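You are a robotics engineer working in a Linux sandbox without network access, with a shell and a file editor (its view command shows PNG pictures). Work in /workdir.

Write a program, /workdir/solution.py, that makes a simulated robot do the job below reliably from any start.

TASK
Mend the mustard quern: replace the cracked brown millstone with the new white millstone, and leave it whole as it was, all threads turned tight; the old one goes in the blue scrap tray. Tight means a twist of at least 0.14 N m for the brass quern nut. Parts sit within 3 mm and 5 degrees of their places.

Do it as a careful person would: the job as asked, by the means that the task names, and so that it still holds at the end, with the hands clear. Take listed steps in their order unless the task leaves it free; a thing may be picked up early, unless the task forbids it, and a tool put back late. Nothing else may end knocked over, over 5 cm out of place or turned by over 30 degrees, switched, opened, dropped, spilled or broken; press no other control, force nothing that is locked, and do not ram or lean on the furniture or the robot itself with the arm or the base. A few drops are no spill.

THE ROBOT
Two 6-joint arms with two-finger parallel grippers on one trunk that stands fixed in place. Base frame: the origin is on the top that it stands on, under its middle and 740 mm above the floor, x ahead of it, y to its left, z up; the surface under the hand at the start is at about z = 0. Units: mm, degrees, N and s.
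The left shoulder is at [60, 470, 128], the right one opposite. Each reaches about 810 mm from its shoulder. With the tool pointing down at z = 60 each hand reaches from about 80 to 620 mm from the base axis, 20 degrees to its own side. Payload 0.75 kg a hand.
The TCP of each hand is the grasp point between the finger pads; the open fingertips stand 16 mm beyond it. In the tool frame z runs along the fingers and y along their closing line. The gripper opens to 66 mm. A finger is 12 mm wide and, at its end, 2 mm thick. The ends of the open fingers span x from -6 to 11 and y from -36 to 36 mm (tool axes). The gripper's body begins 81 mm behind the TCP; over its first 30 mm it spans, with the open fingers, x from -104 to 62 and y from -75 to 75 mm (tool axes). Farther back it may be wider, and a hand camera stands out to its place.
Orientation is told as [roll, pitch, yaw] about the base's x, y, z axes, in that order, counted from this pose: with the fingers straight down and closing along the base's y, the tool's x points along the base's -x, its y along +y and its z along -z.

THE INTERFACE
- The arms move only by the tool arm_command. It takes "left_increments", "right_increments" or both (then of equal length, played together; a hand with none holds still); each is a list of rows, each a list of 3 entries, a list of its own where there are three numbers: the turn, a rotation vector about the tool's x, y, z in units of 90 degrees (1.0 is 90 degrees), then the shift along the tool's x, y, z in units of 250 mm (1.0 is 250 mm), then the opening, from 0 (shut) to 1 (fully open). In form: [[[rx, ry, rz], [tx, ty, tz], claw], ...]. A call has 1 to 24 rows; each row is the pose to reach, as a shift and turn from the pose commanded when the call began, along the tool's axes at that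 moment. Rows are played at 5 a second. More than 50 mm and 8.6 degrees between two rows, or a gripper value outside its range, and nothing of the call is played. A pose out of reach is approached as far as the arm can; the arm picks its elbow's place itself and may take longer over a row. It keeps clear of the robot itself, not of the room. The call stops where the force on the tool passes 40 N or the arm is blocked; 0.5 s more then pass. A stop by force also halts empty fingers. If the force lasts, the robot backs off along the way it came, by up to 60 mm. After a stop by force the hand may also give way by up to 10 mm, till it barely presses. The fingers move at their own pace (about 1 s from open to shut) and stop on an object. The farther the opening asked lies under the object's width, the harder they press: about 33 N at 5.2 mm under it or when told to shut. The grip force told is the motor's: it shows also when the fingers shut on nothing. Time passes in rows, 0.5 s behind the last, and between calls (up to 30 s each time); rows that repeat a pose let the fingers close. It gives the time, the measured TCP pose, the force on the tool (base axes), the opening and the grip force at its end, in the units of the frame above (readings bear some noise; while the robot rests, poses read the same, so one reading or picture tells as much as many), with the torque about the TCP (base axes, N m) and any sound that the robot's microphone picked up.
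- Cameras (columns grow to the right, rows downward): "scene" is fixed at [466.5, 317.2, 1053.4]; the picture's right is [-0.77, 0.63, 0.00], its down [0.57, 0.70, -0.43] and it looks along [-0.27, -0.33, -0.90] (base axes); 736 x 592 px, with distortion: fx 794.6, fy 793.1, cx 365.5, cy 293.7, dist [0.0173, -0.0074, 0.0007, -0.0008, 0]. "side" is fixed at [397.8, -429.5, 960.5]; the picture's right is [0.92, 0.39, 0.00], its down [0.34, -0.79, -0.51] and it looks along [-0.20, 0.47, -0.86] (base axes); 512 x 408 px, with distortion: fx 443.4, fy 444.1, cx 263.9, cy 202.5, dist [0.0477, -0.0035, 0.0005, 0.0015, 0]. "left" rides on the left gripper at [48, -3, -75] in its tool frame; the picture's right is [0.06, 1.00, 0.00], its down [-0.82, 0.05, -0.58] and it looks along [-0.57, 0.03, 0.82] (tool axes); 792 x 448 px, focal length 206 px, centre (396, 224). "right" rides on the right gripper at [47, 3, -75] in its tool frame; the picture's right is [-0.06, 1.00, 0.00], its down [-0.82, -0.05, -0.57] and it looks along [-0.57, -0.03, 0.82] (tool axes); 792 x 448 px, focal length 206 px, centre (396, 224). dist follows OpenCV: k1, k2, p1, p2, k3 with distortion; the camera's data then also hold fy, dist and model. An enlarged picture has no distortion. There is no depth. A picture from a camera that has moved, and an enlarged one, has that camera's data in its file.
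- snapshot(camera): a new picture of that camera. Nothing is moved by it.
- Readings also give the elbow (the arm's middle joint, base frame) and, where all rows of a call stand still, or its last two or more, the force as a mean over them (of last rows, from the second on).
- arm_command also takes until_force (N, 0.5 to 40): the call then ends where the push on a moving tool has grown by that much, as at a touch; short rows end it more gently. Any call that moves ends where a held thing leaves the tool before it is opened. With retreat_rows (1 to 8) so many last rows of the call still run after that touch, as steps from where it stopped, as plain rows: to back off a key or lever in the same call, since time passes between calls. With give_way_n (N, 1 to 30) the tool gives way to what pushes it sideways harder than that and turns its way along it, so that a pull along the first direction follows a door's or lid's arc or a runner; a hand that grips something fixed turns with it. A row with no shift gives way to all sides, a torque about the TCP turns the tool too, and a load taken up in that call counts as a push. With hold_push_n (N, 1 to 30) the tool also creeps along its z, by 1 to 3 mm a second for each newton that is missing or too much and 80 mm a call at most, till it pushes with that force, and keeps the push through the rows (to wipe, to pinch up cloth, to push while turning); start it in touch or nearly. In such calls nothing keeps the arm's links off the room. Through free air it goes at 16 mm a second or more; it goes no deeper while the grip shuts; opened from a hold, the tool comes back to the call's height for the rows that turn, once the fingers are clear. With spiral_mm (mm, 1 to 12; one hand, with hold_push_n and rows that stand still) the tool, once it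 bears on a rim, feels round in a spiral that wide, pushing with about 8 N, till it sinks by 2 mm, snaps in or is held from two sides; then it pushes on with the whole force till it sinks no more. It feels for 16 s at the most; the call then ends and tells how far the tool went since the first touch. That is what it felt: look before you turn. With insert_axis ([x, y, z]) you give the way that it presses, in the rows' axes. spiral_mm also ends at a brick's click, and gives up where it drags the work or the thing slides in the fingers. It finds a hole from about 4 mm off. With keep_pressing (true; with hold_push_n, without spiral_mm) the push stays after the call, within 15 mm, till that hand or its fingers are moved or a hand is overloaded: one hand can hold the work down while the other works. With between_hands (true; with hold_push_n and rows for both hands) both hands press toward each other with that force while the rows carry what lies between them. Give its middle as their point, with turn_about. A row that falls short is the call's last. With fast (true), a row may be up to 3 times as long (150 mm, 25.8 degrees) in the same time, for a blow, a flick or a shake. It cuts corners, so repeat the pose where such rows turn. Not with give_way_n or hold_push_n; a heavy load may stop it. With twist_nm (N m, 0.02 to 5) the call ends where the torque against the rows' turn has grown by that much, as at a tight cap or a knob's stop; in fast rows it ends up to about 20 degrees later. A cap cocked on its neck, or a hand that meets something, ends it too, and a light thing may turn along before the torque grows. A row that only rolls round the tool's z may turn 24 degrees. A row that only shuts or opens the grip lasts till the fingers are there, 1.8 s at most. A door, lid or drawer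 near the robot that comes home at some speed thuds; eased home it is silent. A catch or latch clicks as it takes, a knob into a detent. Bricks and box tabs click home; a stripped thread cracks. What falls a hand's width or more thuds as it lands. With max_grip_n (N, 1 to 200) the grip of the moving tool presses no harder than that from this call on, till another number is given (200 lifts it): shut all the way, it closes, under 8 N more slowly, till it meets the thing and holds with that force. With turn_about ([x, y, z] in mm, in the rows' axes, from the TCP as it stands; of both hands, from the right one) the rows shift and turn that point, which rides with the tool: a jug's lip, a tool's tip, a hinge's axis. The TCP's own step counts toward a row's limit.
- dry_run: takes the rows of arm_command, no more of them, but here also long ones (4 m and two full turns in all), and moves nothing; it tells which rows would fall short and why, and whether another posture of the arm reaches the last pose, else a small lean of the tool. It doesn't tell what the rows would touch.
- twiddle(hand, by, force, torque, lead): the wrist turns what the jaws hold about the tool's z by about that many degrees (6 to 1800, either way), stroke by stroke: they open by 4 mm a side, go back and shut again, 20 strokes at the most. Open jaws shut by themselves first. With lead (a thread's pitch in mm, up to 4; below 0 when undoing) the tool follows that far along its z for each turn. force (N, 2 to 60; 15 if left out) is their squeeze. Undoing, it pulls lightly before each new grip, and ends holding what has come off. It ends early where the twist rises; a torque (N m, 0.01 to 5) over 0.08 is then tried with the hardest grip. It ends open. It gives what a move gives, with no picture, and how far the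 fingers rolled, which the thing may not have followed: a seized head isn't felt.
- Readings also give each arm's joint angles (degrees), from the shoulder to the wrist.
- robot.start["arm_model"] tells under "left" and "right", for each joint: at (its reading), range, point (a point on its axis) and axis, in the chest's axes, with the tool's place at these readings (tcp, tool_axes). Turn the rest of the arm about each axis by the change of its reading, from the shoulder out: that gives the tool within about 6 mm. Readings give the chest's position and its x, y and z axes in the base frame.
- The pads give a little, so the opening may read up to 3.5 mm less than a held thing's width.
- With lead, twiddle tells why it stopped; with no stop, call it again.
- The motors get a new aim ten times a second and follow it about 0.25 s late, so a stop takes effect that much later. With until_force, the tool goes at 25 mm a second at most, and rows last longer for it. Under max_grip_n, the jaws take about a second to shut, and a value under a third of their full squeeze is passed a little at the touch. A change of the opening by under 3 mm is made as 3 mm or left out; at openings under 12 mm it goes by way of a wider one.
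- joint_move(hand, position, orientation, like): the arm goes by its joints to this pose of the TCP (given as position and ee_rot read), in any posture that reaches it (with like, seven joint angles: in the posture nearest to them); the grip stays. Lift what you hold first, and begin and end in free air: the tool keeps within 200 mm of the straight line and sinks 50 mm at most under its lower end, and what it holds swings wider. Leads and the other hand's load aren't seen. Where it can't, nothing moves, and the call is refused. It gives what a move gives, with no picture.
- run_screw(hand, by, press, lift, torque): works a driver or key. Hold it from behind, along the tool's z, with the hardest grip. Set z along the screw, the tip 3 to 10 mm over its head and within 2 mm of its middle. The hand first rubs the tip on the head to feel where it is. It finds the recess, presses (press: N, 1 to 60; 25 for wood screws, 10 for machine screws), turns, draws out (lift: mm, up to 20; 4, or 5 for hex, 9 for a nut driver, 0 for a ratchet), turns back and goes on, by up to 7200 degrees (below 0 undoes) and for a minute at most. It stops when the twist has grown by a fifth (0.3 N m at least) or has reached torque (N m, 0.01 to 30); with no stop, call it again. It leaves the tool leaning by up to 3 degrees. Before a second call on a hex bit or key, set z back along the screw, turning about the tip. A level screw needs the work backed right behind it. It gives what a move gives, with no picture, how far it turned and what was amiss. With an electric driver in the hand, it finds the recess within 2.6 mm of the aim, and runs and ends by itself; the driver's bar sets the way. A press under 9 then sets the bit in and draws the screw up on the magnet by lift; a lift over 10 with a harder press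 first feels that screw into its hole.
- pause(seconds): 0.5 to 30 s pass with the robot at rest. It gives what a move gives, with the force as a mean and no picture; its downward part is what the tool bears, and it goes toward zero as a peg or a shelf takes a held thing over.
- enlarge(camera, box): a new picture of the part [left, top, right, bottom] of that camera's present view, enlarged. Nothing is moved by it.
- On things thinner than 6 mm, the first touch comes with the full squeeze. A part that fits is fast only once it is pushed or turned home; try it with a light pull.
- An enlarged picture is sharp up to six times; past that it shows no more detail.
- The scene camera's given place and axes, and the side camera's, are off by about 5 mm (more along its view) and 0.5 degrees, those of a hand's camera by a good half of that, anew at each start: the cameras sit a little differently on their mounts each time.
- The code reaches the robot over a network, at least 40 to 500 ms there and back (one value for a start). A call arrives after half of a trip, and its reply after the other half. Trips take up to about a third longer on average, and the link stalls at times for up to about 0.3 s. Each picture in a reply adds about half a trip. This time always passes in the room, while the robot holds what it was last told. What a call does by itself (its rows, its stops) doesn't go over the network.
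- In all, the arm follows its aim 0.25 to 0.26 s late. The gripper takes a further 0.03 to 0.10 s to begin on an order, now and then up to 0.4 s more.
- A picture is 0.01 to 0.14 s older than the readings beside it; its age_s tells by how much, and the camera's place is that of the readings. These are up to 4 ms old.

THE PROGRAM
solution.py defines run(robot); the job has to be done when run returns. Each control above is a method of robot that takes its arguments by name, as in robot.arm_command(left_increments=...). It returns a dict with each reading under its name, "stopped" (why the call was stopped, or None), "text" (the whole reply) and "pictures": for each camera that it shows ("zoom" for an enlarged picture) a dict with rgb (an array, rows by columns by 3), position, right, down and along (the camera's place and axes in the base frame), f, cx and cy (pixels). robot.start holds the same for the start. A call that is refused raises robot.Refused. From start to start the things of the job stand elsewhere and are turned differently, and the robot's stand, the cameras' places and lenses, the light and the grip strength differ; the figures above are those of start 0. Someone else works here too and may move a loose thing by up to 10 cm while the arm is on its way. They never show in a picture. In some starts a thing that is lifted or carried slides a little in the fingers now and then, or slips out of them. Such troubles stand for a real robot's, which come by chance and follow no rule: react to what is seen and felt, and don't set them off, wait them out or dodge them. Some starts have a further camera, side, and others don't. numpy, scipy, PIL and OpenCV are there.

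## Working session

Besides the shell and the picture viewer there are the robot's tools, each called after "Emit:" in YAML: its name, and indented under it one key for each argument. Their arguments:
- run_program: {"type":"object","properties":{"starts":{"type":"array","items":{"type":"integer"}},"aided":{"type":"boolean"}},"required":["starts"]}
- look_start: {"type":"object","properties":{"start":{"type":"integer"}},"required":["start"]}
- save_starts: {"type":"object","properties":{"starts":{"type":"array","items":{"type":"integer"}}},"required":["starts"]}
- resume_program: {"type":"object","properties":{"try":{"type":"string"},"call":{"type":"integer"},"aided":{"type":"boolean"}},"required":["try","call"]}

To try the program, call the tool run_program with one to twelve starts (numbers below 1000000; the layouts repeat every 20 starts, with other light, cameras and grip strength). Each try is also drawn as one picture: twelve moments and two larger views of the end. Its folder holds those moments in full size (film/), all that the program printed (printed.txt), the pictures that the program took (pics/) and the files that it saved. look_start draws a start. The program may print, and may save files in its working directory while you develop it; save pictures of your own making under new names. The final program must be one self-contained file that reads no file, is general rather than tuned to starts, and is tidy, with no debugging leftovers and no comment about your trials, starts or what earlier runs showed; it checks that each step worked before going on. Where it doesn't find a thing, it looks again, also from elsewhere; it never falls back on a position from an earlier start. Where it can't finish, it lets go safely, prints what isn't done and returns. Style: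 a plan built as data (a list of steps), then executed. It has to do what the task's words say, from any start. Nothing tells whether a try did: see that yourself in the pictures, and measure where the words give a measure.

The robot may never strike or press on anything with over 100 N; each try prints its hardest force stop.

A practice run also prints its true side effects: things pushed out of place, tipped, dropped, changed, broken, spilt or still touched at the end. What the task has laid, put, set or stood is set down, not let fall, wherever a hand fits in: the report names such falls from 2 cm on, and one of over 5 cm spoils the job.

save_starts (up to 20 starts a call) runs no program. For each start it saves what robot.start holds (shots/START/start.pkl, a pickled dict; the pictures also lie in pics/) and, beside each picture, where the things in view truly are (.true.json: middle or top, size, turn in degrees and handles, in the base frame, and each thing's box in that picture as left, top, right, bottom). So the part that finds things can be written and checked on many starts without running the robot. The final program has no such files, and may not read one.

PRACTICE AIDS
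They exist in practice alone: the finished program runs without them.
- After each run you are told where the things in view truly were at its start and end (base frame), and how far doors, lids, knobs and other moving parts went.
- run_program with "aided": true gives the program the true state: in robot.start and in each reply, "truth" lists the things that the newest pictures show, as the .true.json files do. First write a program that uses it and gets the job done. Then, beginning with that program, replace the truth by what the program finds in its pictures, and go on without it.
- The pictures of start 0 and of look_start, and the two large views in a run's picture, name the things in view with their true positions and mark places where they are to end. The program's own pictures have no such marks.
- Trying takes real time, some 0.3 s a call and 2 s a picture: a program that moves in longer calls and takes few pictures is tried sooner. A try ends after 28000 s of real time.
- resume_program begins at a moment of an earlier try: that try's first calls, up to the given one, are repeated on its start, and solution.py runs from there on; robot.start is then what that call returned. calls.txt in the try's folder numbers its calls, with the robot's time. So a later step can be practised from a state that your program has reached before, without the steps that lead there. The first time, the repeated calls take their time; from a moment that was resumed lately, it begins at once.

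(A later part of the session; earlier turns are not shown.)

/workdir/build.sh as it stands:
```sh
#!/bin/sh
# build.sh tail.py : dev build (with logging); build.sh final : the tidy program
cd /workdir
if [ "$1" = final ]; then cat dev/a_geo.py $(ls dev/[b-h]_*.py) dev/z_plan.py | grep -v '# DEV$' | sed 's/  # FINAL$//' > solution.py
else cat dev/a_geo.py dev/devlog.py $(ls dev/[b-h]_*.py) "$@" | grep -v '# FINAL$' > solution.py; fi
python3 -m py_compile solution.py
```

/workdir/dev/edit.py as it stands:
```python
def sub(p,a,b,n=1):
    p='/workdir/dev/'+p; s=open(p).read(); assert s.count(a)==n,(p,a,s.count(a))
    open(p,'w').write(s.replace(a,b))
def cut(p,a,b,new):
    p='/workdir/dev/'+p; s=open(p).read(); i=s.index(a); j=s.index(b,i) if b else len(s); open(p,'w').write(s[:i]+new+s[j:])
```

```bash
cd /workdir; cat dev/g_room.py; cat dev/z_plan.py
```

```text
# ---------------------------------------------------------------- keeping clear

def block(x, y, z):
    """Points that fill a box."""
    return np.stack(np.meshgrid(*(np.linspace(a, b, int((b - a) / 22) + 2) for a, b in (x, y, z))), -1).reshape(-1, 3)


FINGERTIPS = block((-2, 9), (-15, 15), (15, 16))
HAND = np.vstack([block((-6, 11), (-25, 25), (0, 16)), block((-12, 20), (-42, 42), (-30, -12)),
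                  block((-20, 30), (-68, 68), (-66, -46)), block((-25, 32), (-75, 75), (-111, -81)),
                  block((30, 64), (-14, 14), (-111, -64)), block((-122, 0), (-32, 32), (-160, -81))])


def hand_points(opening, stroke, margin):
    """Points that fill the fingers with their stroke, and the hand behind them, grown by a margin."""
    body = HAND[HAND[:, 2] < -45]
    return np.vstack([Fingers(opening).filling(stroke), body + margin * unit(body * [1, 1, 0])])


class Room:
    """What the hands have to keep clear of. A post is an upright cylinder: x, y, radius, top."""

    MARGIN, FOREARM = 18.0, 45.0
    SWERVES = [(0, 0, 0), (0, 0, 40), (60, 0, 0), (0, 60, 0), (0, -60, 0), (-60, 0, 0), (120, 0, 30), (0, 120, 30),
               (0, -120, 30)]

    def __init__(self, arms):
        self.leaflets, self.mast = [], pose()
        self.shoulders = [(*arm.chain.shoulder[:2], *tier) for arm in arms for tier in ((105, 110), (70, 260))]

    def distance(self, arm, points, posts):
        """How far each point lies from the nearest post or leaflet."""
        shoulders = self.shoulders + np.array([*arm.calibration.state[12:14], 0, 0])
        posts = np.vstack([shoulders, (*self.mast[:2, 3], 34, 2000), *posts])
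        out = norm(points[:, None, :2] - posts[:, :2], axis=-1) - posts[:, 2]
        up = points[:, None, 2] - posts[:, 3]
        distances = np.where((out > 0) & (up > 0), np.hypot(out, up), np.maximum(out, up)).min(1)
        for frame in self.leaflets:
            distances = np.minimum(distances, Leaflet.distance(carry(inverse(frame), points)) - 10)
        return distances

    def clearance(self, arm, angles, posts, travelling=False):
        """The least room round the hand and forearm; when travelling also round its load and over the table."""
        points = HAND
        if travelling and arm.part:
            points = np.vstack([HAND, carry(arm.in_hand, arm.part.hull)])
        points = carry(arm.calibration.tool(angles, arm.load), points)
        joints = arm.chain.solve(angles)[1] + arm.calibration.state[12:15]
        forearm = np.linspace(joints[2], joints[4], 8)
        room = min(self.distance(arm, points, posts).min(), self.distance(arm, forearm, posts).min() - self.FOREARM)
        return min(room, points[:, 2].min()) if travelling else room

    def ease(self, arm, goal, rise, load, posts, need=6):
        """How well a hand can work at a pose and rise from it with a load; None if it cannot, or lacks the room."""
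        worst, strain = 45.0, 0.0
        for frame in (moved(goal, rise * Z), goal):
            angles = arm.posture(frame)
            burden = np.inf if angles is None else arm.chain.burden(angles, load)
            if burden > 1 or abs(angles[5]) > 160:
                return None
            worst = min(worst, self.clearance(arm, angles, posts))
            strain = max(strain, 0.1 * abs(angles[5]) + 0.7 * max(0, 48 - angles[2]) + 0.5 * max(0, 30 - angles[4])
                         + 200 * max(0, burden - 0.88))
        return worst - strain - 0.5 * (180 - tilt_of(goal)) if worst > need else None

    def across(self, arm, start, end, posts, need, swerve=(0, 0, 0)):
        """The line of joint readings between two postures, bowed by a swerve; None if it lacks the room needed."""
        shares = np.linspace(0, 1, 25)[:, None]
        bulge = np.linalg.lstsq(arm.chain.jacobian((start + end) / 2)[1], [*swerve, 0, 0, 0], rcond=1e-3)[0]
        line = start + shares * (end - start) + 4 * shares * (1 - shares) * bulge
        free = all((not any(swerve) or arm.chain.allows(line[k]) and arm.chain.burden(line[k], arm.load) < 1)
                   and self.clearance(arm, line[k], posts, True) >= need
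                   for k in sorted(range(1, 24), key=lambda k: k % 4))
        return list(line) if free else None

    def detour(self, arm, start, end, posts, need):
        """Three lines that lead from one posture to another by way of scattered ones; None if there are none."""
        chance = np.random.default_rng(0)
        changes = chance.normal(size=(300, 6)) * [16, 16, 20, 0, 0, 45]
        changes[:, 4] = -changes[:, 1] - changes[:, 2]
        stops = [angles for angles in start + chance.random((300, 1)) * (end - start) + changes
                 if arm.chain.allows(angles) and arm.chain.burden(angles, arm.load) < 0.95
                 and self.clearance(arm, angles, posts, True) > need + 8]
        outs = [line for line in (self.across(arm, start, angles, posts, need) for angles in stops) if line]
        backs = [line for line in (self.across(arm, angles, end, posts, need) for angles in stops) if line]
        ways = sorted(product(outs, backs),
                      key=lambda way: norm(np.diff([start, way[0][-1], way[1][0], end], axis=0), axis=1).sum())
        for out, back in ways[:300]:
            line = self.across(arm, out[-1], back[0], posts, need)
            if line:
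                return [out, line, back]
        return None

    def route(self, arm, goal, posts):
        """Lines of joint readings that lead to the goal: up, across or by a detour, and down."""
        last = arm.posture(goal)
        if last is None:
            raise Trouble(f"the {arm.side} arm cannot reach {np.round(goal[:3, 3])}")
        up, down = columns = [arm.straight(frame, moved(frame, 210 * Z), angles)[0]
                              for frame, angles in ((arm.tool, arm.angles), (goal, last))]
        rooms = [[self.clearance(arm, angles, posts, True) for angles in column] for column in columns]
        need = min(self.MARGIN, max(rooms[0]) - 3, max(rooms[1]) - 3)
        levels = [[i for i, room in enumerate(column) if room >= need] for column in rooms]
        choices = sorted((i + j + 0.03 * abs(i - j) + 0.1 * norm(swerve), i, j, swerve)
                         for i in levels[0] for j in levels[1] for swerve in self.SWERVES)
        for _, i, j, swerve in choices[:400]:
            line = self.across(arm, up[i], down[j], posts, need - 3, swerve)
            if line:
                log('  route', i, j, swerve, need)  # DEV
                return [up[:i + 1], line, down[j::-1]]
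        i, j = (column[:4][-1] for column in levels)
        for room in (need - 3, need - 10):
            lines = self.detour(arm, up[i], down[j], posts, room)
            if lines:
                log('  route DETOUR', room)  # DEV
                return [up[:i + 1], *lines, down[j::-1]]
        raise Trouble(f"the {arm.side} arm has no free way to {np.round(goal[:3, 3])}")


# ---------------------------------------------------------------- the plan

ATTEMPTS = 10


def make_plan():
    """The job as a list of (what is done, the Workshop's method, the part it is done to)."""
    return [
        ("look over the table", Workshop.look_over, None),
        ("measure the quern", Workshop.measure_quern, None),
        ("unscrew the nut", Workshop.undo, "nut"),
        ("lay the nut aside", Workshop.take_off, "nut"),
        ("take the hand wheel off", Workshop.take_off, "wheel"),
        ("take the cover off", Workshop.take_off, "cover"),
        ("put the cracked millstone in the scrap tray", Workshop.scrap, "old stone"),
        ("put the white millstone on", Workshop.mount, "new stone"),
        ("put the cover back", Workshop.mount, "cover"),
        ("put the hand wheel back", Workshop.mount, "wheel"),
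        ("start the nut on its thread", Workshop.start_nut, "nut"),
        ("turn the nut tight", Workshop.tighten, "nut"),
        ("take the hands away", Workshop.withdraw, None),
    ]


def carry_out(shop, title, action, name):
    """Do one step, trying again where it goes wrong. Returns whether it was done."""
    log('#####', title)  # DEV
    for _ in range(ATTEMPTS):
        try:
            action(shop, *([shop.parts[name]] if name else []))
            return True
        except Exception as trouble:
            log('!!! TROUBLE', trouble, '' if isinstance(trouble, Trouble) else __import__('traceback').format_exc()); truth(shop.robot, True)  # DEV
            save_state((shop, shop.number), shop.robot, f'c{shop.robot.n}')  # DEV
            print(f"{title}: {trouble}")
    return False


def run(robot):
    robot = Counted(robot); state = resumed(robot)  # DEV
    shop, plan = Workshop(robot), make_plan()  # FINAL
    shop, plan = state[0] if state else Workshop(robot), make_plan()  # DEV
    for number, step in enumerate(plan):
        if state and number < state[1]: continue  # DEV
        shop.number = number  # DEV
        if not carry_out(shop, *step):
            shop.give_up()
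            print("Not done:", "; ".join(title for title, _, _ in plan[number:]))
            return
        truth(robot); save_state((shop, number + 1), robot, number + 1)  # DEV
    print("The quern is mended.")
```

```bash
cd /workdir; sed -n 1,440p dev/h_job.py
```

```text
# ---------------------------------------------------------------- the parts

SPINDLE, THREAD, PITCH, TWIST = 136.0, 133.5, 1.25, 0.25
REACH = np.array([-150.0, -480.0]), np.array([540.0, 480.0])
SLIDES = [pose(), pose(6 * Z), *(pose(10 * Z, turn(angle * Y)) @ pose(-10 * Z) for angle in (-9, 9))]
ATTITUDES = np.array(attitudes(900))
TURNED_OVER = pose(NUT.height * Z, turn(180 * X))


class Part:
    """A loose thing: what it looks like, how it is held, and where it is.

    least: the fit of its pattern from which it counts as found; stances: the frames in which it stands on the table;
    seat: the height of its foot on the quern; entry: the height of its foot where it meets what guides it there;
    holds: tool poses in its own frame; openings: of the fingers to come, to hold, and as read while holding;
    pinches: more (hold, width) for when it lies askew; period: the turn after which it looks the same;
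    load: its weight, in millstones.
    """

    def __init__(self, name, shape, pattern, least, stances=(pose(),), seat=0.0, entry=SPINDLE, holds=(),
                 openings=(0, 0, 0), pinches=(), period=0.0, load=0.0):
        self.name, self.shape, self.pattern, self.least, self.stances = name, shape, pattern, least, stances
        self.seat, self.entry, self.period, self.load = seat, entry, period, load
        self.holds, self.pinches = holds, pinches
        self.opening, self.squeeze, self.width = openings
        self.colour = pattern[0][0]
        self.hull = np.vstack([(0, 0, 0), *(circle(shape.radius, level, spacing=20)[0] for level in (0, shape.height))])
        self.frame = None
        self.mounted = self.askew = self.lost = self.has_fallen = False

    @property
    def place(self):
        return self.frame[:3, 3]

    @property
    def yaw(self):
        return bearing(self.frame[:3, 0])

    @property
    def post(self):
        if self.lost:
            return (*self.place[:2], self.shape.radius + 40, SPINDLE + self.shape.radius)
        points = carry(self.frame, self.hull)
        middle = points[:, :2].mean(0)
        return (*middle, norm(points[:, :2] - middle, axis=1).max(), points[:, 2].max())

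    def freedom(self, shift, rise, yaw):
        return [shift, shift, rise, 0, 0, yaw if self.period else 0]

    def gape(self, width):
        """The fingers' opening on their way to a grip of some width; a part that lies askew leaves less room."""
        return width + (self.opening - self.width) * (0.7 if self.askew else 1)

    def over(self, hold, height):
        """The tool's pose on its way to a hold: from above or, if the part lies askew, along the fingers."""
        tool = self.frame @ hold
        return moved(tool, height * (-tool[:3, 2] if self.askew else Z))

    def stance_for(self, hold, width):
        """The most upright frame on the table for the part in a hold, and how much is wrong with that.

        A large part would roll away from a steep one; it rather stays the wrong way up, as low as it can lie.
        """
        ups, body, middle = ATTITUDES[:, 2, :3], filling(self.shape), middle_of(self.shape)
        foot = (ups @ body[::1 + len(body) // 3000].T).min(1)
        rise = np.maximum(0, foot + 2 - (ups @ carry(hold, hand_points(self.gape(width), 0, 5)).T).min(1))
        tilts = np.degrees(np.arccos(ups[:, 2].clip(-1, 1)))
        faults = np.where((tilts < 62) | (self.shape is NUT), tilts, 100 + 2 * (ups @ middle - foot))
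        faults += 3 * rise + 200 * (rise > 10) + 200 * (ups @ hold[:3, 2] > -0.4)
        best = faults.argmin()
        return moved(ATTITUDES[best], [*-carry(ATTITUDES[best], middle)[:2], rise[best] - foot[best]]), faults[best]


def holds_from_above(height, yaws=range(0, 360, 15), offset=0.0, lean=0.0):
    """Tool poses round a part's axis, which passes the offset along the tool's x; a lean adds to the reach."""
    return [pointing_down(Z * height, yaw) @ pose(axes=turn(-lean * Y)) @ pose(-offset * X) for yaw in yaws]


def pinches_about(frames, depths, width):
    """(hold, width) from every side, for fingers that shut along the y axes of some frames."""
    return [(frame @ pose(axes=turn(lean * Y)) @ pose([-3, 0, -depth]), width)
            for frame, lean, depth in product(frames, range(0, 360, 15), depths)]


def make_parts():
    """The nut, the wheel and the stones are gripped by their hubs, the cover from inside its neck."""
    def across(height, spacing):
        return [upright(height * Z, yaw) for yaw in range(0, 360, spacing)]

    def faces(height):
        return [pose(height * Z, turn(angle * X)) for angle in (-90, 90)]

    spokes = [upright(5 * heading(spoke) + 26 * Z, spoke + flip) for spoke in (0, 120, 240) for flip in (0, 180)]
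    stone = dict(seat=48, openings=(48, 0, 27), period=60, load=1,
                 holds=holds_from_above(44.5, offset=2.5) + holds_from_above(46.5, offset=-0.7, lean=25),
                 pinches=pinches_about(across(34, 30), [11], 27) + pinches_about(faces(13), [42], 24))
    return {
        "nut": Part("brass nut", NUT, NUT_PATTERN, 0.5, seat=126, load=0.1,
                    holds=holds_from_above(18.5), openings=(40, 0, 26),
                    pinches=pinches_about(across(7, 15), [11, 13, 15], 26) + pinches_about(faces(7), [17, 21], 12)),
        "wheel": Part("hand wheel", WHEEL, WHEEL_PATTERN, 0.35, seat=90, period=360, load=0.3,
                      holds=holds_from_above(35, (60, 180, 300), -2), openings=(44, 0, 27.5),
                      pinches=pinches_about(spokes + across(10, 30), [11], 27.5)),
        "cover": Part("cover", COVER, COVER_PATTERN, 0.55, seat=35, entry=74, load=0.35,
                      holds=holds_from_above(72, offset=2.5), openings=(15, 66, 24.5)),
        "old stone": Part("cracked millstone", STONE, BROWN_PATTERN, 0.55, **stone),
        "new stone": Part("white millstone", STONE, WHITE_PATTERN, 0.55, **stone),
        "tray": Part("scrap tray", TRAY, TRAY_PATTERN, 0.45, [upright((0, 0, 0), yaw) for yaw in range(0, 180, 12)],
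                     period=180),
    }


# ---------------------------------------------------------------- the workshop

class Workshop:
    """The robot, and what it knows about the table and the things on it."""

    HOVER, TURNING, GENTLY, SURE = 50.0, 36.0, 2.2, 0.15

    def __init__(self, robot):
        self.robot, self.table, self.parts = robot, TableMap(), make_parts()
        self.arms = [Arm(robot, side, self.table) for side in ("left", "right")]
        self.room = Room(self.arms)
        self.cameras = [camera for camera in ("scene", "side") if camera in robot.start["pictures"]]
        self.scene = self.quern = None
        self.yaws, self.resting, self.eases, self.bad_spots, self.false_starts = {}, set(), {}, [], 0

    # ---- what is where

    def holder(self, part):
        return next((arm for arm in self.arms if arm.part is part), None)

    def standing(self, but=None):
        return [part for part in self.parts.values()
                if part is not but and part.frame is not None and not self.holder(part)]

    def on_quern(self, height, yaw=0.0):
        return upright(self.quern[:3, 3] + height * Z, yaw)

    def height_of(self, frame):
        return frame[2, 3] - self.quern[2, 3]

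    def off_axis(self, frame):
        return norm(frame[:2, 3] - self.quern[:2, 3])

    def in_tray(self, frame):
        return TRAY.outside((inverse(self.parts["tray"].frame) @ frame)[:3, 3]) < 0

    def seats_of(self, part):
        """The frames in which a part sits on the quern as it did."""
        return [self.on_quern(part.seat, self.yaws.get(part.shape, 0.0) + extra)
                for extra in np.arange(0, 360, 45 if part.shape is NUT else part.period or 360)]

    def posts(self, work=None):
        """The things on the table as posts, but for those at the place where a hand is to work.

        Till the table has been seen, anything may stand anywhere.
        """
        if self.scene is None:
            return [(0, 0, 2000, Leaflet.HEIGHT)]
        posts = [(*self.room.mast[:2, 3], 58, 70), *(part.post for part in self.standing())]
        if self.quern is not None:
            posts += [(*self.quern[:2, 3], *tier) for tier in ((82, 35), (105, 28), (51, 48), (5, SPINDLE))]
        return [post for post in posts if work is None or norm(work[:2, 3] - post[:2]) > post[2]]

    def neighbours(self, part, place=None):
        """The shapes round a part, or round another place where it may be."""
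        place = part.place if place is None else place
        near = [other for other in self.standing(part) if norm((other.place - place)[:2]) < 130 + other.shape.radius]
        fixed = [(BASE, self.quern)] + [(MAST, self.room.mast)] * int(norm(place[:2]) < 200)
        return [(other.shape, other.frame) for other in near if not other.lost] + fixed

    # ---- looking

    def picture(self, camera="scene", box=None):
        """A picture of a fixed camera, or a part of it, with what the arms hide marked."""
        if box is None:
            view = View(self.robot.snapshot(camera=camera)["pictures"][camera])
        else:
            view = View(self.robot.enlarge(camera=camera, box=box)["pictures"]["zoom"])
        for arm in self.arms:
            joints, cube = arm.chain.solve(arm.angles)[1], block(*[(-36, 36)] * 3)
            for link in ((1, 2), (2, 4), (4, 5)):
                view.hide((joints[link, None] + cube).reshape(-1, 3))
            for points in (HAND[HAND[:, 0] > -26], HAND[HAND[:, 0] < -26]):
                view.hide(carry(arm.tool, points))
            if arm.part:
                view.hide(carry(arm.held, arm.part.hull))
        keep_view(view)  # DEV
        return view

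    def spot(self, part, view, span=None):
        """Look for a part by its colours, near its last place or everywhere.

        Returns its likeliest frame, and by how much the fit is better than needed.
        """
        low, high = REACH if span is None else (part.place[:2] - span, part.place[:2] + span)
        stances = [pose(part.seat * Z)] if part.mounted else part.stances
        frame, fit = find_pattern(view, part.pattern, stances, low, high)
        log('  spot', part.name, frame[:3, 3], tilt_of(frame), fit)  # DEV
        if part.shape is TRAY:
            frame = fit_outline(TRAY, frame, [view], part.freedom(6, 0, 7), reach=8)[0]
        elif part.frame is not None:
            frame = upright(frame[:3, 3], part.yaw)
        return frame, fit - part.least

    def glance(self):
        """Follow the loose things in a new picture of the scene camera."""
        view = self.picture()
        self.eases.clear()
        for part in self.standing():
            if not (part.mounted or part.askew or part.lost):
                frame, margin = self.spot(part, view, 130)
                if margin > self.SURE and norm(frame[:3, 3] - part.place) > 8:
                    part.frame = frame

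    def lookouts(self):
        """Pictures of the whole table: from the fixed cameras with the arms aside, then from the hands."""
        for camera in self.cameras:
            self.withdraw()
            yield self.picture(camera)
        for x, y, yaw in ((290, 280, 0), (220, 130, 70), (90, 260, -60), (330, 400, 120), (60, 240, 110)):
            for arm in self.arms:
                arm.claw, place = arm.claw if arm.part else 1.0, np.array([x, arm.sign * y, 250])
                with suppress(Trouble):
                    self.go(arm, pointing_down(place, bearing(place - arm.chain.shoulder) + arm.sign * yaw))
                    yield arm.look()

    def search(self, part):
        """Find a part, looking from one place after another till it is seen for sure; else take the best find."""
        finds = []
        for view in self.lookouts():
            finds.append(self.spot(part, view))
            if finds[-1][1] > self.SURE:
                break
        frame, margin = max(finds, key=lambda find: find[1])
        if margin < 0:
            raise Trouble(f"the {part.name} is nowhere to be seen")
        part.frame = frame

    def views_of(self, place):
        """Pictures of a place from the scene camera and, from several sides, from the hands."""
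        self.withdraw()
        self.glance()
        pixels = self.scene.project(place * [1, 1, 0] + block((-130, 130), (-130, 130), (0, 150)))
        low, high = np.clip([pixels.min(0), pixels.max(0)], 0, self.scene.size).astype(int)
        views = [self.picture(box=[*low.tolist(), *high.tolist()])] if (high - low).min() > 80 else []
        level = 190 + 45 * (norm(place[:2] - self.quern[:2, 3]) < 150)
        for arm in sorted(self.arms, key=lambda arm: norm(place - arm.chain.shoulder)):
            inward, arm.claw = unit((arm.chain.shoulder - place) * [1, 1, 0]), 1.0
            for yaw in bearing(-inward) + np.array([-120, -40, 40, 120]):
                tools = [pointing_down(place * [1, 1, 0] + back * inward + (level - sink) * Z, yaw)
                         for back, sink in ((0, 0), (0, 20), (50, 20), (-50, 0), (100, 20))]
                tools = [tool for tool in tools if self.room.ease(arm, tool, 10, 0, self.posts(tool), 22) is not None]
                with suppress(Trouble, IndexError):
                    self.go(arm, tools[0])
                    views.append(arm.look())
            if len(views) > 3:
                break
        return views

    def lies_at(self, part, place):
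        """Whether a lost part lies at a place, in whatever way. A nut looks the same from both ends."""
        views = self.views_of(place)
        if len(views) < 2:
            return False
        guess = self.seats_of(part)[0] if norm(place[:2] - self.quern[:2, 3]) < 60 else upright(place * [1, 1, 0])
        frame, merit = find_fallen(part.shape, part.colour, views, place, self.neighbours(part, place), [guess])
        if merit < 5.5:
            return False
        if part.shape is NUT and frame[:3, 2] @ part.frame[:3, 2] < 0:
            frame = frame @ TURNED_OVER
        level = tilt_of(frame) < 6
        part.mounted = level and self.off_axis(frame) < 4 and self.height_of(frame) < part.seat + 12
        part.askew, part.lost = not (part.mounted or level and frame[2, 3] < 4 and not self.in_tray(frame)), False
        part.frame = frame if part.askew else upright(frame[:3, 3], bearing(frame[:3, 0]) if part.period else part.yaw)
        log('  lies', part.name, frame[:3, 3], tilt_of(frame), 'mounted', part.mounted, 'askew', part.askew); truth(self.robot, True)  # DEV
        return True

    def hunt(self, part):
        """Find a lost part: where its colour shows on the table, where it was last, on the quern or in the tray."""
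        part.lost, part.mounted, tried = True, False, []
        for view in self.lookouts():
            for shape, frame in [(BASE, self.quern), *((other.shape, other.frame) for other in self.standing(part))]:
                view.hide(carry(frame, filling(shape)))
            for frame in self.room.leaflets:
                view.hide(carry(frame, Leaflet.CORNERS))
            trace = find_trace(view, self.scene, part.colour, part.shape.radius, self.table, *REACH)
            log('  trace', trace)  # DEV
            for place in (trace, part.place, self.on_quern(part.seat)[:3, 3], self.parts["tray"].place):
                if place is not None and all(norm((place - other)[:2]) > 70 for other in tried):
                    tried.append(place)
                    if self.lies_at(part, place):
                        return
        raise Trouble(f"the {part.name} is nowhere to be seen")

    def find_knob(self, arm, frame, views, known):
        """A wheel's frame turned to the spoke that bears the knob; while that is in doubt, the hand looks again."""
        sense = np.sign(arm.angles[5] or 1)
        for _ in range(3):
            signs = knob_signs(views, frame) + [0.6 * known, 0, 0]
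            log('  knob', signs)  # DEV
            if np.diff(np.sort(signs))[-1] > 0.4:
                break
            with suppress(Trouble):
                self.go(arm, moved(arm.tool, vector=50 * sense * Z))
            views = views + [arm.look()]
        return frame @ upright((0, 0, 0), 120 * np.argmax(signs))

    def examine(self, arm, part):
        """See with the hand camera whether a part is there and, unless it lies askew, measure it anew."""
        view, before, others = arm.look(), part.frame, self.neighbours(part)
        if part.askew:
            return fit_outline(part.shape, before, [view], [2, 2, 2, 3, 3, 3], others, 3)[1] > 0.55
        spotted, margin = (None, -1) if part.mounted else self.spot(part, view, 130)
        freedom = part.freedom(5, 5 if part.mounted or part.shape is STONE else 0.5, 5)
        starts = [before] if margin < 0 else [before, spotted]
        frame, share = max((measure(part.shape, start, [view], freedom, others, 6) for start in starts),
                           key=lambda fit: fit[1])
        log('  examine', part.name, frame[:3, 3], bearing(frame[:3, 0]), tilt_of(frame), share)  # DEV
        if share < (0.7 if margin < 0 and not part.mounted else 0.55):
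            return False
        shift, vector = gap(before, frame)
        part.frame = frame
        if part.shape is WHEEL:
            part.frame = self.find_knob(arm, frame, [view], norm(shift) < 8 and norm(vector) < 20)
        return True

    # ---- getting about

    def rest(self, arm):
        if arm.side not in self.resting:
            self.travel(arm, arm.home)
            self.resting.add(arm.side)

    def go(self, arm, goal):
        """Travel to a pose, with the other arm out of the way."""
        for other in self.arms:
            if other is not arm:
                self.rest(other)
        self.resting.discard(arm.side)
        self.travel(arm, goal)

    def travel(self, arm, goal):
        """Follow a free route to a pose. An arm that does not get through goes back the way it came."""
        self.eases.clear()
        lines = self.room.route(arm, goal, self.posts())
        arrived = arm.follow(lines)
        self.check_grip(arm)
        if not arrived:
            way = np.vstack(lines)
            arm.follow([[arm.angles, *way[:norm(way - arm.angles, axis=1).argmin()][::-1]]])
            raise Trouble(f"the {arm.side} arm was stopped on its way")

    def rise_from(self, frame):
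        """How far a part has to be lifted from a place before it is free."""
        return max(self.HOVER, SPINDLE + 15 - self.height_of(frame)) if self.off_axis(frame) < 10 else self.HOVER

    def ease(self, arm, part, frame, hold):
        key = (arm.side, part.load, *np.round(frame @ hold, 2).ravel())
        if key not in self.eases:
            self.eases[key] = self.room.ease(arm, frame @ hold, self.rise_from(frame), part.load, self.posts(frame))
        return self.eases[key]

    def easiest(self, arms, part, frames, holds):
        """The easiest of some arms, frames of a part and holds on it, as (ease, arm, frame, hold), or None."""
        found = [(self.ease(arm, part, frame, hold), arm, frame, hold)
                 for arm, frame, hold in product(arms, frames, holds)]
        return max((entry for entry in found if entry[0] is not None), key=lambda entry: entry[0], default=None)

    # ---- picking up

    def check_grip(self, arm):
        part = arm.part
        if part and abs(arm.width - arm.span) > 5:
            part.frame, arm.part = upright(arm.held[:3, 3], bearing(arm.held[:3, 0])), None
            part.lost = part.has_fallen = True
            arm.grip(part.gape(arm.span))
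            raise Trouble(f"the {part.name} slipped out of the fingers")

    def measure_in_hand(self, arm):
        """See how the part sits in the fingers, where it may have slid or swung. Returns whether it was seen."""
        self.check_grip(arm)
        part, views, best = arm.part, [arm.look()], 0.55
        if part.shape is NUT:
            views.append(arm.close_up(views[0], carry(arm.held, part.hull)))
        freedom = [3, 3, 4, 4, 4, 4 if part.period else 0]
        for in_hand in [change @ arm.in_hand for change in SLIDES]:
            frame, share = measure(part.shape, arm.tool @ in_hand, views[-1:], freedom, reach=5)
            log('  in hand', part.name, (inverse(arm.tool) @ frame)[:3, 3], turn_of(frame @ inverse(upright((0, 0, 0), bearing(frame[:3, 0])))), share)  # DEV
            if share > best:
                arm.in_hand, best = inverse(arm.tool) @ frame, share
            if best > 0.78:
                break
        return best > 0.55

    def takers(self, part, goals):
        """The arms and holds with which a part can be put at one of the goals, as easiest() gives them."""
        holds = part.holds[::2] if len(part.holds) > 3 else part.holds
        return list(filter(None, (self.easiest([arm], part, goals, [hold]) for arm, hold in product(self.arms, holds))))

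    def choose_hold(self, part, goals):
        """The arm, hold and width for picking a part up, if possible such that it can go straight to a goal."""
        found = []
        for there, arm, _, hold in self.takers(part, goals):
            here = self.ease(arm, part, part.frame, hold)
            if here is not None:
                found.append((here + there + 15 * (arm.side not in self.resting), arm, part.frame, hold))
        best = max(found, key=lambda entry: entry[0], default=None)
        best = best or self.easiest(self.arms, part, [part.frame], part.holds)
        if best is None:
            part.askew = not part.mounted
            return self.choose_pinch(part)
        return best[1], best[3], part.width

    def choose_pinch(self, part):
        """The arm, hold and width for a part that lies askew: with room for the fingers, and fit to right it."""
        clutter, found = Clutter(self.neighbours(part)), []
        posts = [post for post in self.posts() if norm(part.place[:2] - post[:2]) > post[2] + part.shape.radius + 30]
        for number, (hold, width) in enumerate([(hold, part.width) for hold in part.holds] + list(part.pinches)):
            tool, back = part.over(hold, 0), part.over(hold, self.HOVER)
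            if tilt_of(tool) < 125 or (number >= len(part.holds)
                                       and part.shape.contains(carry(hold, hand_points(width + 6, 0, 3))).any()):
                continue
            hand = hand_points(part.gape(width), 4, 5)
            room = min(clutter.distance(carry(frame, hand), 4).min()
                       for frame in (tool, moved(tool, 12 * Z), back, moved(back, 25 * Z)))
            if room > -0.6:
                depth = (hold[:3, 3] - middle_of(part.shape)) @ hold[:3, 2]
                found.append((6 * min(room, 3) + 2 * depth - 0.6 * part.stance_for(hold, width)[1], hold, width))
        choices = []
        for (merit, hold, width), arm in product(sorted(found, key=lambda entry: -entry[0])[:150], self.arms):
            eases = [self.room.ease(arm, part.over(hold, height), 25, part.load, posts) for height in (0, self.HOVER)]
            if None not in eases:
                choices.append((merit + 0.4 * min(eases), arm, hold, width))
        if not choices:
            part.lost = True
            raise Trouble(f"no hand can get at the {part.name}")
```

```bash
cd /workdir; sed -n 440,880p dev/h_job.py
```

```text
            raise Trouble(f"no hand can get at the {part.name}")
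        best = max(choices, key=lambda entry: entry[0]); log('  pinch', len(found), len(choices), best[0], best[1].side, 'w', best[3], 'lean %.0f' % (180 - tilt_of(part.frame @ best[2])), 'rel %.0f' % (180 - tilt_of(best[2])), 'stance %.0f' % tilt_of(part.stance_for(*best[2:])[0]), 'room', clutter.distance(carry(part.frame @ best[2], hand_points(part.gape(best[3]), 4, 5)), 10).min())  # DEV
        return max(choices, key=lambda entry: entry[0])[1:]

    def approach(self, part, goals):
        """Bring an open hand over a part, following it if it has been moved. Returns the arm, hold and width."""
        for _ in range(6):
            if part.lost:
                self.hunt(part)
            arm, hold, width = self.choose_pinch(part) if part.askew else self.choose_hold(part, goals)
            arm.claw = part.gape(width) / arm.OPENING
            self.go(arm, part.over(hold, self.HOVER))
            part.lost = not self.examine(arm, part)
            if not part.askew:
                hold = min(part.holds, key=lambda hold: norm(gap(arm.tool, part.frame @ hold)[1]))
            shift, vector = gap(arm.tool, part.over(hold, self.HOVER))
            if not part.lost and norm(shift) < 25 and norm(vector) < 12 and arm.calibration.sightings > 2:
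                return arm, hold, width
        raise Trouble(f"the hand did not get to the {part.name}")

    def reach_for(self, arm, part, hold):
        """Bring the open fingers round a part, and see that it is still there."""
        for height, tolerance, step in ((20, 1.5, 16), (0, 1.0, 6)):
            if not arm.settle(part.over(hold, height), tolerance, 2, step=step):
                raise Trouble(f"the hand met something at the {part.name}")
            view = arm.look(height > 0)
            if not part.askew:
                freedom = part.freedom(2, 0.5, 3)
                frame, share = fit_outline(part.shape, part.frame, [view], freedom, self.neighbours(part))
                log('  reach', part.name, frame[:3, 3], share)  # DEV
                if share < 0.55 or norm(gap(part.frame, frame)[0]) > 3.5:
                    raise Trouble(f"the {part.name} has been moved")
                part.frame = frame

    def lift(self, arm, part):
        """Lift the part that the fingers have shut on till it is free."""
        arm.part, arm.in_hand, arm.span = part, inverse(arm.tool) @ part.frame, arm.width
        rise, part.mounted = self.rise_from(part.frame) if part.mounted else 30, False
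        lifted = arm.move(moved(arm.tool, rise * Z), step=14)
        self.check_grip(arm)
        if not lifted or not (self.measure_in_hand(arm) or part.askew):
            raise Trouble(f"the {part.name} did not come up as it should")

    def pick(self, part, goals):
        arm, hold, width = self.approach(part, goals)
        self.reach_for(arm, part, hold)
        arm.grip(part.squeeze)
        tell(arm, 'gripped'); truth(self.robot)  # DEV
        if not -(8 if part.shape is COVER else 4) < arm.width - width < 4.5:
            arm.grip(part.gape(width))
            arm.move(part.over(hold, self.HOVER), step=14)
            part.lost = True
            raise Trouble(f"the fingers missed the {part.name}")
        self.lift(arm, part)
        return arm

    # ---- putting down

    def let_go(self, arm, level, mounted=False):
        """Open the fingers and draw them back. A part that is let go askew will settle in a way of its own."""
        part, frame = arm.part, arm.held
        tell(arm, 'letting go'); truth(self.robot)  # DEV
        arm.grip(part.gape(arm.span))
        part.frame = frame if part.askew else upright([*frame[:2, 3], level], bearing(frame[:3, 0]))
        arm.part, part.mounted, part.lost = None, mounted, part.askew
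        away = -(part.shape.radius + 30) * arm.tool[:3, 2] if part.askew else self.HOVER * Z
        arm.move(moved(arm.tool, away), step=14)

    def is_ready(self, arm, goal, tray):
        """Whether the pictures show what should lie at the held part's goal: the tray if given, or the bare table."""
        view = arm.look(locate=False)
        view.hide(carry(arm.held, arm.part.hull * [1.05, 1.05, 1]))
        if tray:
            misfits = tray_misfit(view, tray.frame), tray_misfit(self.picture(), tray.frame)
            log('  tray misfit', np.array(misfits))  # DEV
            return misfits[0] < 0.12 and misfits[1] < 0.25
        share = share_of(view, "table", goal[:3, 3] * [1, 1, 0], arm.part.shape.radius + 12)
        log('  surface', share)  # DEV
        return share > 0.8

    def set_down(self, arm, goal, tray=None):
        """Put the held part on the table or in a tray. Returns False, still holding it, if that is not ready for it."""
        level, hold = TRAY.FLOOR if tray else 0.0, inverse(arm.in_hand)
        self.go(arm, moved(goal, 48 * Z) @ hold)
        self.measure_in_hand(arm)
        goal = goal @ upright((0, 0, 0), turn_of(hold @ arm.in_hand)[2])
        if not self.is_ready(arm, goal, tray):
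            return False
        lowest = carry(goal @ inverse(arm.in_hand), FINGERTIPS)[:, 2].min()
        goal = moved(goal, max(0, level + 1.5 - lowest) * Z)
        for height, step in ((12, 8), (-2.5, self.GENTLY)):
            arm.move(moved(goal, height * Z) @ inverse(arm.in_hand), step=step, learn=height > 0)
            self.check_grip(arm)
        if arm.held[2, 3] > goal[2, 3] + 9:
            return False
        self.let_go(arm, level)
        return True

    def free_spot(self, arm, takers):
        """A frame on the bare table for the held part, with room round it and well within the reach of a taker."""
        part, hold = arm.part, inverse(arm.in_hand)
        stance = part.stance_for(hold, arm.span)[0] if part.askew else pose()
        spots, bare, mapped = self.table.spots(part.shape.radius + 10)
        room = self.room.distance(arm, spots + 5 * Z, self.posts() + self.bad_spots) - part.shape.radius
        stretch = np.min([norm((spots - taker.chain.shoulder)[:, :2], axis=1) for _, taker, _, _ in takers], axis=0)
        wanted = 110 if part.askew else 70
        cost = (norm((spots - arm.tool[:3, 3])[:, :2], axis=1) + 2.5 * np.maximum(0, wanted - room) + 200 * (1 - mapped)
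                + 1.5 * np.maximum(0, wanted - 30 + part.shape.radius - bare) + 2 * np.maximum(0, stretch - 440)
                + 8 * np.maximum(0, stretch - 530) + 2 * np.maximum(0, 240 - norm(spots, axis=1)))
        for (least_room, least_ease), index in product(((20, 10), (10, -50)), np.argsort(cost)):
            close = [each for each in self.arms if norm(spots[index] - each.chain.shoulder) < each.chain.reach + 60]
            near = [entry for entry in takers if entry[1] in close]
            if room[index] < least_room or not near or arm not in close:
                continue
            frames = [upright(spots[index], yaw) for yaw in range(0, 360, 30)]
            found = [(self.ease(arm, part, frame @ stance, hold), frame) for frame in frames]
            for ease, frame in sorted((entry for entry in found if entry[0] is not None), key=lambda entry: -entry[0]):
                if (ease > least_ease - 30 * part.askew
                        and any(self.ease(taker, part, frame, other) is not None for _, taker, _, other in near)):
                    log('  spot chosen', frame[:3, 3], room[index], ease, mapped[index], tilt_of(stance))  # DEV
                    return frame @ stance
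        return None

    def lay_aside(self, arm, goals):
        """Put the held part on a free spot from which a hand can take it to one of the goals."""
        part = arm.part
        self.glance()
        takers = self.takers(part, goals) if goals else [(0, arm, None, inverse(arm.in_hand))]
        if not takers:
            raise Trouble(f"no hand can take the {part.name} to its place")
        frame = self.free_spot(arm, takers)
        if frame is None:
            list(self.lookouts())
            raise Trouble(f"there is no free spot for the {part.name}")
        self.bad_spots.append((*frame[:2, 3], 25, 50))
        if not self.set_down(arm, frame):
            raise Trouble(f"the spot for the {part.name} is taken")
        self.bad_spots.pop()
        if part.lost or not self.examine(arm, part):
            self.hunt(part)

    def bring(self, part, goals):
        """Get a part into a hand that can take it to one of the goals. Returns the arm and that goal."""
        for _ in range(6):
            arm = self.holder(part) or self.pick(part, goals)
            entry = self.easiest([arm], part, goals, [inverse(arm.in_hand)])
            if entry and not part.askew:
                return arm, entry[2]
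            self.lay_aside(arm, goals)
        raise Trouble(f"no hand can take the {part.name} to its place")

    # ---- the spindle

    def aim(self, arm, yaw):
        """Hold a part just over its guide on the spindle. Returns the tool's pose for any height of the part."""
        def tool_at(height):
            return self.on_quern(height, yaw) @ inverse(arm.in_hand)

        self.go(arm, tool_at(SPINDLE + 16))
        self.measure_in_hand(arm)
        arm.move(tool_at(arm.part.entry + 10), step=12)
        arm.settle(tool_at(arm.part.entry + 4), 0.6, 6, step=3)
        self.check_grip(arm)
        tell(arm, 'over'); truth(self.robot)  # DEV
        return tool_at

    def lower(self, arm, tool_at, height, enough, step=GENTLY):
        """Lower the held part toward a height, rubbing it round where it catches. Returns whether it got low enough."""
        for radius in (0, 3, 5):
            if radius:
                caught = self.height_of(arm.held)
                if arm.adrift:
                    arm.move(tool_at(caught + 15), step=6)
                    arm.move(tool_at(caught + 1), step=self.GENTLY, learn=False)
                arm.spiral(tool_at(caught - 4), radius)
            arm.move(tool_at(height - radius), step=step, learn=False)
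            self.check_grip(arm)
            if self.height_of(arm.held) > enough:
                self.measure_in_hand(arm)
            tell(arm, 'lowered %.1f' % self.height_of(arm.held)); truth(self.robot)  # DEV
            if self.height_of(arm.held) < enough:
                return True
        return False

    def swing(self, arm, height):
        """The widest range of yaws through which a hand can roll over the spindle."""
        place, posts = self.on_quern(height)[:3, 3], self.posts(self.quern)
        middle = bearing(place - arm.chain.shoulder)
        runs, run = [], []
        for yaw in middle + np.arange(-150, 151, 10):
            angles = arm.posture(pointing_down(place, yaw))
            run = run + [yaw] if angles is not None and self.room.clearance(arm, angles, posts) > 14 else []
            runs.append(run)
        run = max(runs, key=len)
        if len(run) < 7:
            return None
        spare = max(0, run[-1] - run[0] - 220) / 2
        return run[0] + spare, run[-1] - spare

    def turner(self):
        """The arm that turns the nut best, and its range of yaws."""
        found = [(self.swing(arm, SPINDLE + self.HOVER + 20), arm) for arm in self.arms]
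        found = [(norm(self.quern[:3, 3] - arm.chain.shoulder), arm, *yaws) for yaws, arm in found if yaws]
        if not found:
            raise Trouble("no hand can turn the nut")
        return min(found, key=lambda entry: entry[0])[1:]

    def nut_height(self, arm, nut):
        """Look at the nut from above and take its height from its size and place in the picture."""
        view = arm.look()
        frame, share = fit_outline(NUT, nut.frame, [view], [0.7, 0.7, 6, 0, 0, 0], reach=7)
        log('  nut seen', frame[:3, 3] - self.quern[:3, 3], nut.place[2] - self.quern[2, 3], share)  # DEV
        if share < 0.55:
            raise Trouble("the nut is not on the spindle")
        return self.height_of(frame)

    def come_over_nut(self, arm, nut, yaw):
        arm.claw = self.TURNING / arm.OPENING
        self.go(arm, pointing_down(nut.place + 45 * Z, yaw))
        self.nut_height(arm, nut)

    def stroke(self, arm, nut, start, end, **options):
        """Grip the nut and turn it from one yaw to another. Returns False where the twist stopped that."""
        arm.settle(pointing_down(nut.place + 20 * Z, start), 1.3, 2, step=8)
        before = arm.angles[5]
        through = arm.roll(end - start, 0, **options)
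        if abs(arm.width - nut.width) > 4:
            arm.grip(self.TURNING)
            raise Trouble("the fingers missed the nut")
        height = self.height_of(nut.frame) + PITCH * (before - arm.angles[5]) / 360
        nut.frame = self.on_quern(np.clip(height, nut.seat, THREAD))
        return through

    def comes_off(self, arm, slack=0.0):
        """Pull at the gripped nut till it rises or the pull is felt; if the thread holds it, ease off again."""
        home, height = arm.sent, arm.tool[2, 3]
        for pull in (8, 13):
            arm.play([moved(home, (pull + slack) * Z)] * 2)
            tell(arm, 'pulled %.1f' % (arm.tool[2, 3] - height)); truth(self.robot, only='nut wheel')  # DEV
            if arm.tool[2, 3] > height + 4:
                return True
            if arm.force[2] < -10:
                break
        arm.play([moved(home, slack * Z)])
        return False

    def nip_up(self, arm, friction):
        """Turn the gripped nut on in small steps till the twist is reached. Returns the highest twist felt."""
        felt = []
        while len(felt) < 18 and max(felt, default=0) < TWIST:
            arm.play([arm.sent @ pose(axes=turn(2 * Z))] * 5)
            felt.append(arm.torque[2] - friction)
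        log('  nip', friction, np.array(felt)); truth(self.robot, only='nut wheel')  # DEV
        return max(felt)

    # ---- the steps of the plan

    def look_over(self):
        """Map the table and find the robot's mast, the leaflet, the quern, the new stone and the tray on it."""
        self.withdraw()
        for arm in self.arms:
            arm.look(locate=False)
        self.scene = scene = self.picture()
        width, height = (int(size) // 2 for size in scene.size)
        corners = product((0, width), (0, height))
        quarters = [self.picture(box=[left, top, left + width, top + height]) for left, top in corners]
        for view in quarters:
            self.table.add(view)
        frame, share = fit_outline(MAST, pose(), quarters, [28, 28, 0, 0, 0, 0], reach=28)
        log('  mast', frame[:3, 3], share)  # DEV
        if share > 0.6:
            self.room.mast = frame
        found = [find_leaflet(scene, *zone) for zone in (([-350, -400], [-80, 400]), ([330, -400], [750, 400]))]
        self.room.leaflets = [frame for frame, fit in found if fit >= np.clip(max(fit for _, fit in found), 0.35, 0.6)]
        self.parts["wheel"].mounted = True
        for part in (self.parts[name] for name in ("wheel", "new stone", "tray")):
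            part.frame, margin = self.spot(part, scene)
            if margin < self.SURE:
                part.frame = None
                self.search(part)
        self.quern = upright(self.parts["wheel"].place * [1, 1, 0])
        for part in (self.parts[name] for name in ("nut", "wheel", "cover", "old stone")):
            part.frame, part.mounted = self.on_quern(part.seat), True

    def measure_quern(self):
        """Calibrate the working arm and measure the spindle's place and the wheel's turn from several sides."""
        arm, first, last = self.turner()
        nut, wheel = self.parts["nut"], self.parts["wheel"]
        inward = unit((arm.chain.shoulder - self.quern[:3, 3]) * [1, 1, 0])
        views, middle = [], (first + last) / 2
        for back, height, yaw in ((130, 240, middle), (0, 215, last), (0, 190, middle), (0, 185, first)):
            self.go(arm, pointing_down(self.quern[:3, 3] + back * inward + height * Z, yaw))
            views.append(arm.look())
        if arm.calibration.sightings < 3:
            raise Trouble("the hand camera cannot make out the table")
        top, share = fit_outline(NUT, nut.frame, views[1:], [5, 5, 1, 0, 0, 0], reach=7)
        frame = moved(top, (wheel.seat - nut.seat) * Z)
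        frame = self.find_knob(arm, frame @ upright((0, 0, 0), spoke_turn(views, frame)), [self.scene, *views], False)
        frame, other = fit_outline(WHEEL, frame, views[1:], [1, 1, 2, 0, 0, 3], [(NUT, top)])
        log('  quern', top[:3, 3], share, frame[:3, 3], bearing(frame[:3, 0]), other, first, last)  # DEV
        if min(share, other) < 0.55:
            raise Trouble("the quern does not look as it should")
        self.yaws[WHEEL] = bearing(frame[:3, 0])
        self.quern = upright([*top[:2, 3], (top[2, 3] - nut.seat + frame[2, 3] - wheel.seat) / 2], self.yaws[WHEEL])
        for part in self.standing():
            if part.mounted:
                part.frame = self.seats_of(part)[0]

    def undo(self, nut):
        """Unscrew the nut stroke by stroke, till a light pull lifts it. One that has fallen back on is pulled first."""
        if nut.lost:
            self.hunt(nut)
        if not nut.mounted:
            return
        arm, first, last = self.turner()
        self.come_over_nut(arm, nut, first)
        for end in [first] * nut.has_fallen + [last] * int(3600 / (last - first)):
            self.stroke(arm, nut, first, end)
            in_hand = inverse(arm.tool) @ nut.frame
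            if self.comes_off(arm):
                nut.frame = arm.tool @ in_hand
                return self.lift(arm, nut)
            arm.roll(first - end, self.TURNING)
        raise Trouble("the nut does not come off")

    def take_off(self, part):
        """Take a part off the quern and stand it on the table."""
        for _ in range(5):
            if part.lost:
                self.hunt(part)
            if not (self.holder(part) or part.mounted or part.askew):
                return
            self.lay_aside(self.holder(part) or self.pick(part, self.seats_of(part)), self.seats_of(part))
        raise Trouble(f"the {part.name} does not stand upright")

    def scrap(self, stone):
        """Take the old stone off and set it in the tray. If it has fallen into that with its hub down, it stays so."""
        tray = self.parts["tray"]
        if stone.lost:
            self.hunt(stone)
        if stone.askew and tilt_of(stone.frame) > 120 and self.in_tray(stone.frame):
            return

        def places():
            return [upright([*tray.place[:2], TRAY.FLOOR], yaw) for yaw in range(0, 360, 30)]

        if STONE not in self.yaws:
            self.approach(stone, places())
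            self.yaws[STONE] = stone.yaw
        for _ in range(4):
            self.bring(stone, places())
            self.glance()
            arm, goal = self.bring(stone, places())
            if self.set_down(arm, goal, tray):
                break
            self.search(tray)
        else:
            raise Trouble("the stone does not go into the tray")
        if not self.examine(arm, stone) or norm(stone.place - goal[:3, 3]) > 15:
            raise Trouble("the stone does not lie in the tray")

    def mount(self, part):
        """Slide a part down the spindle onto its seat."""
        arm, seat = self.bring(part, self.seats_of(part))
        tool_at = self.aim(arm, bearing(seat[:3, 0]))
        if not (self.lower(arm, tool_at, part.entry - 8, part.entry - 3)
                and self.lower(arm, tool_at, part.seat + 7, part.seat + 13, 3.5)):
            raise Trouble(f"the {part.name} did not go on")
        if part.period:
            self.measure_in_hand(arm)
        if not self.lower(arm, tool_at, part.seat - 3, part.seat + 3):
            raise Trouble(f"the {part.name} did not go down to its seat")
        self.let_go(arm, seat[2, 3], True)
        seen = self.examine(arm, part)
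        shift, vector = gap(seat, part.frame)
        if not seen or norm(shift[:2]) > 2.8 or shift[2] > 3.5 or part.period and norm(vector) > 3.5:
            raise Trouble(f"the {part.name} does not sit as it should")

    def start_nut(self, nut):
        """Press the nut on the spindle's tip and turn it till the thread holds it.

        The thread takes it one way up only: one that has fallen, and slides over it or fails again, is turned over.
        """
        arm, _ = self.bring(nut, self.seats_of(nut))
        yaws = self.swing(arm, SPINDLE + 35)
        if yaws is None:
            raise Trouble("the hand has no room to turn the nut")
        first, last = yaws
        tool_at = self.aim(arm, last - bearing(-arm.in_hand[0, :3]))
        self.lower(arm, tool_at, THREAD - 4, THREAD + 1.6)
        arm.roll(first - last, 0, 15, twist_nm=0.2)
        self.check_grip(arm)
        slid_over = self.height_of(arm.held) < THREAD - 1
        if self.comes_off(arm, 3):
            self.false_starts += 2 if slid_over else 1
            if nut.has_fallen and self.false_starts > 1:
                self.lay_aside(arm, self.seats_of(nut))
                nut.frame, nut.askew, self.false_starts = nut.frame @ TURNED_OVER, True, 0
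            raise Trouble("the thread did not take the nut")
        arm.grip(self.TURNING)
        nut.frame = self.on_quern(THREAD - PITCH * (last - first) / 360)
        arm.part, nut.mounted = None, True

    def tighten(self, nut):
        """Run the nut down and turn it tight."""
        arm, first, last = self.turner()
        self.come_over_nut(arm, nut, last)
        wound, running = arm.angles[5], []
        for _ in range(int(3600 / (last - first))):
            through = self.stroke(arm, nut, last, first, pace=12, twist_nm=0.12)
            tell(arm, 'stroke'); truth(self.robot, only='nut wheel')  # DEV
            if through:
                running.append(arm.torque[2])
            elif self.nip_up(arm, np.clip(np.median(running or [0.05]), 0, 0.12)) > 0.8 * TWIST:
                break
            arm.roll(arm.angles[5] - wound, self.TURNING)
        else:
            raise Trouble("the nut does not get tight")
        arm.grip(self.TURNING)
        arm.move(moved(arm.tool, 30 * Z), step=14)
        if self.nut_height(arm, nut) > nut.seat + 4.5:
            raise Trouble("the nut is tight, but not down on the wheel")

    def withdraw(self):
        for arm in self.arms:
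            self.rest(arm)

    def give_up(self):
        """Put down what is held, on a free spot or else where it is, and take the hands away."""
        for arm in self.arms:
            for _ in range(2):
                with suppress(Exception):
                    if arm.part:
                        self.lay_aside(arm, [])
            with suppress(Exception):
                if arm.part:
                    arm.move(moved(arm.tool, -arm.held[2, 3] * Z), step=self.GENTLY, learn=False, until_force=20)
                    self.let_go(arm, arm.held[2, 3])
            with suppress(Exception):
                self.rest(arm)
```

```bash
cd /workdir; python3 - <<'E'
exec(open('/workdir/dev/edit.py').read())
sub('g_room.py','(*self.mast[:2, 3], 34, 2000)','(*self.mast[:2, 3], 28, 2000)')
E
./build.sh dev/z_plan.py
```

```text
(no output)
```

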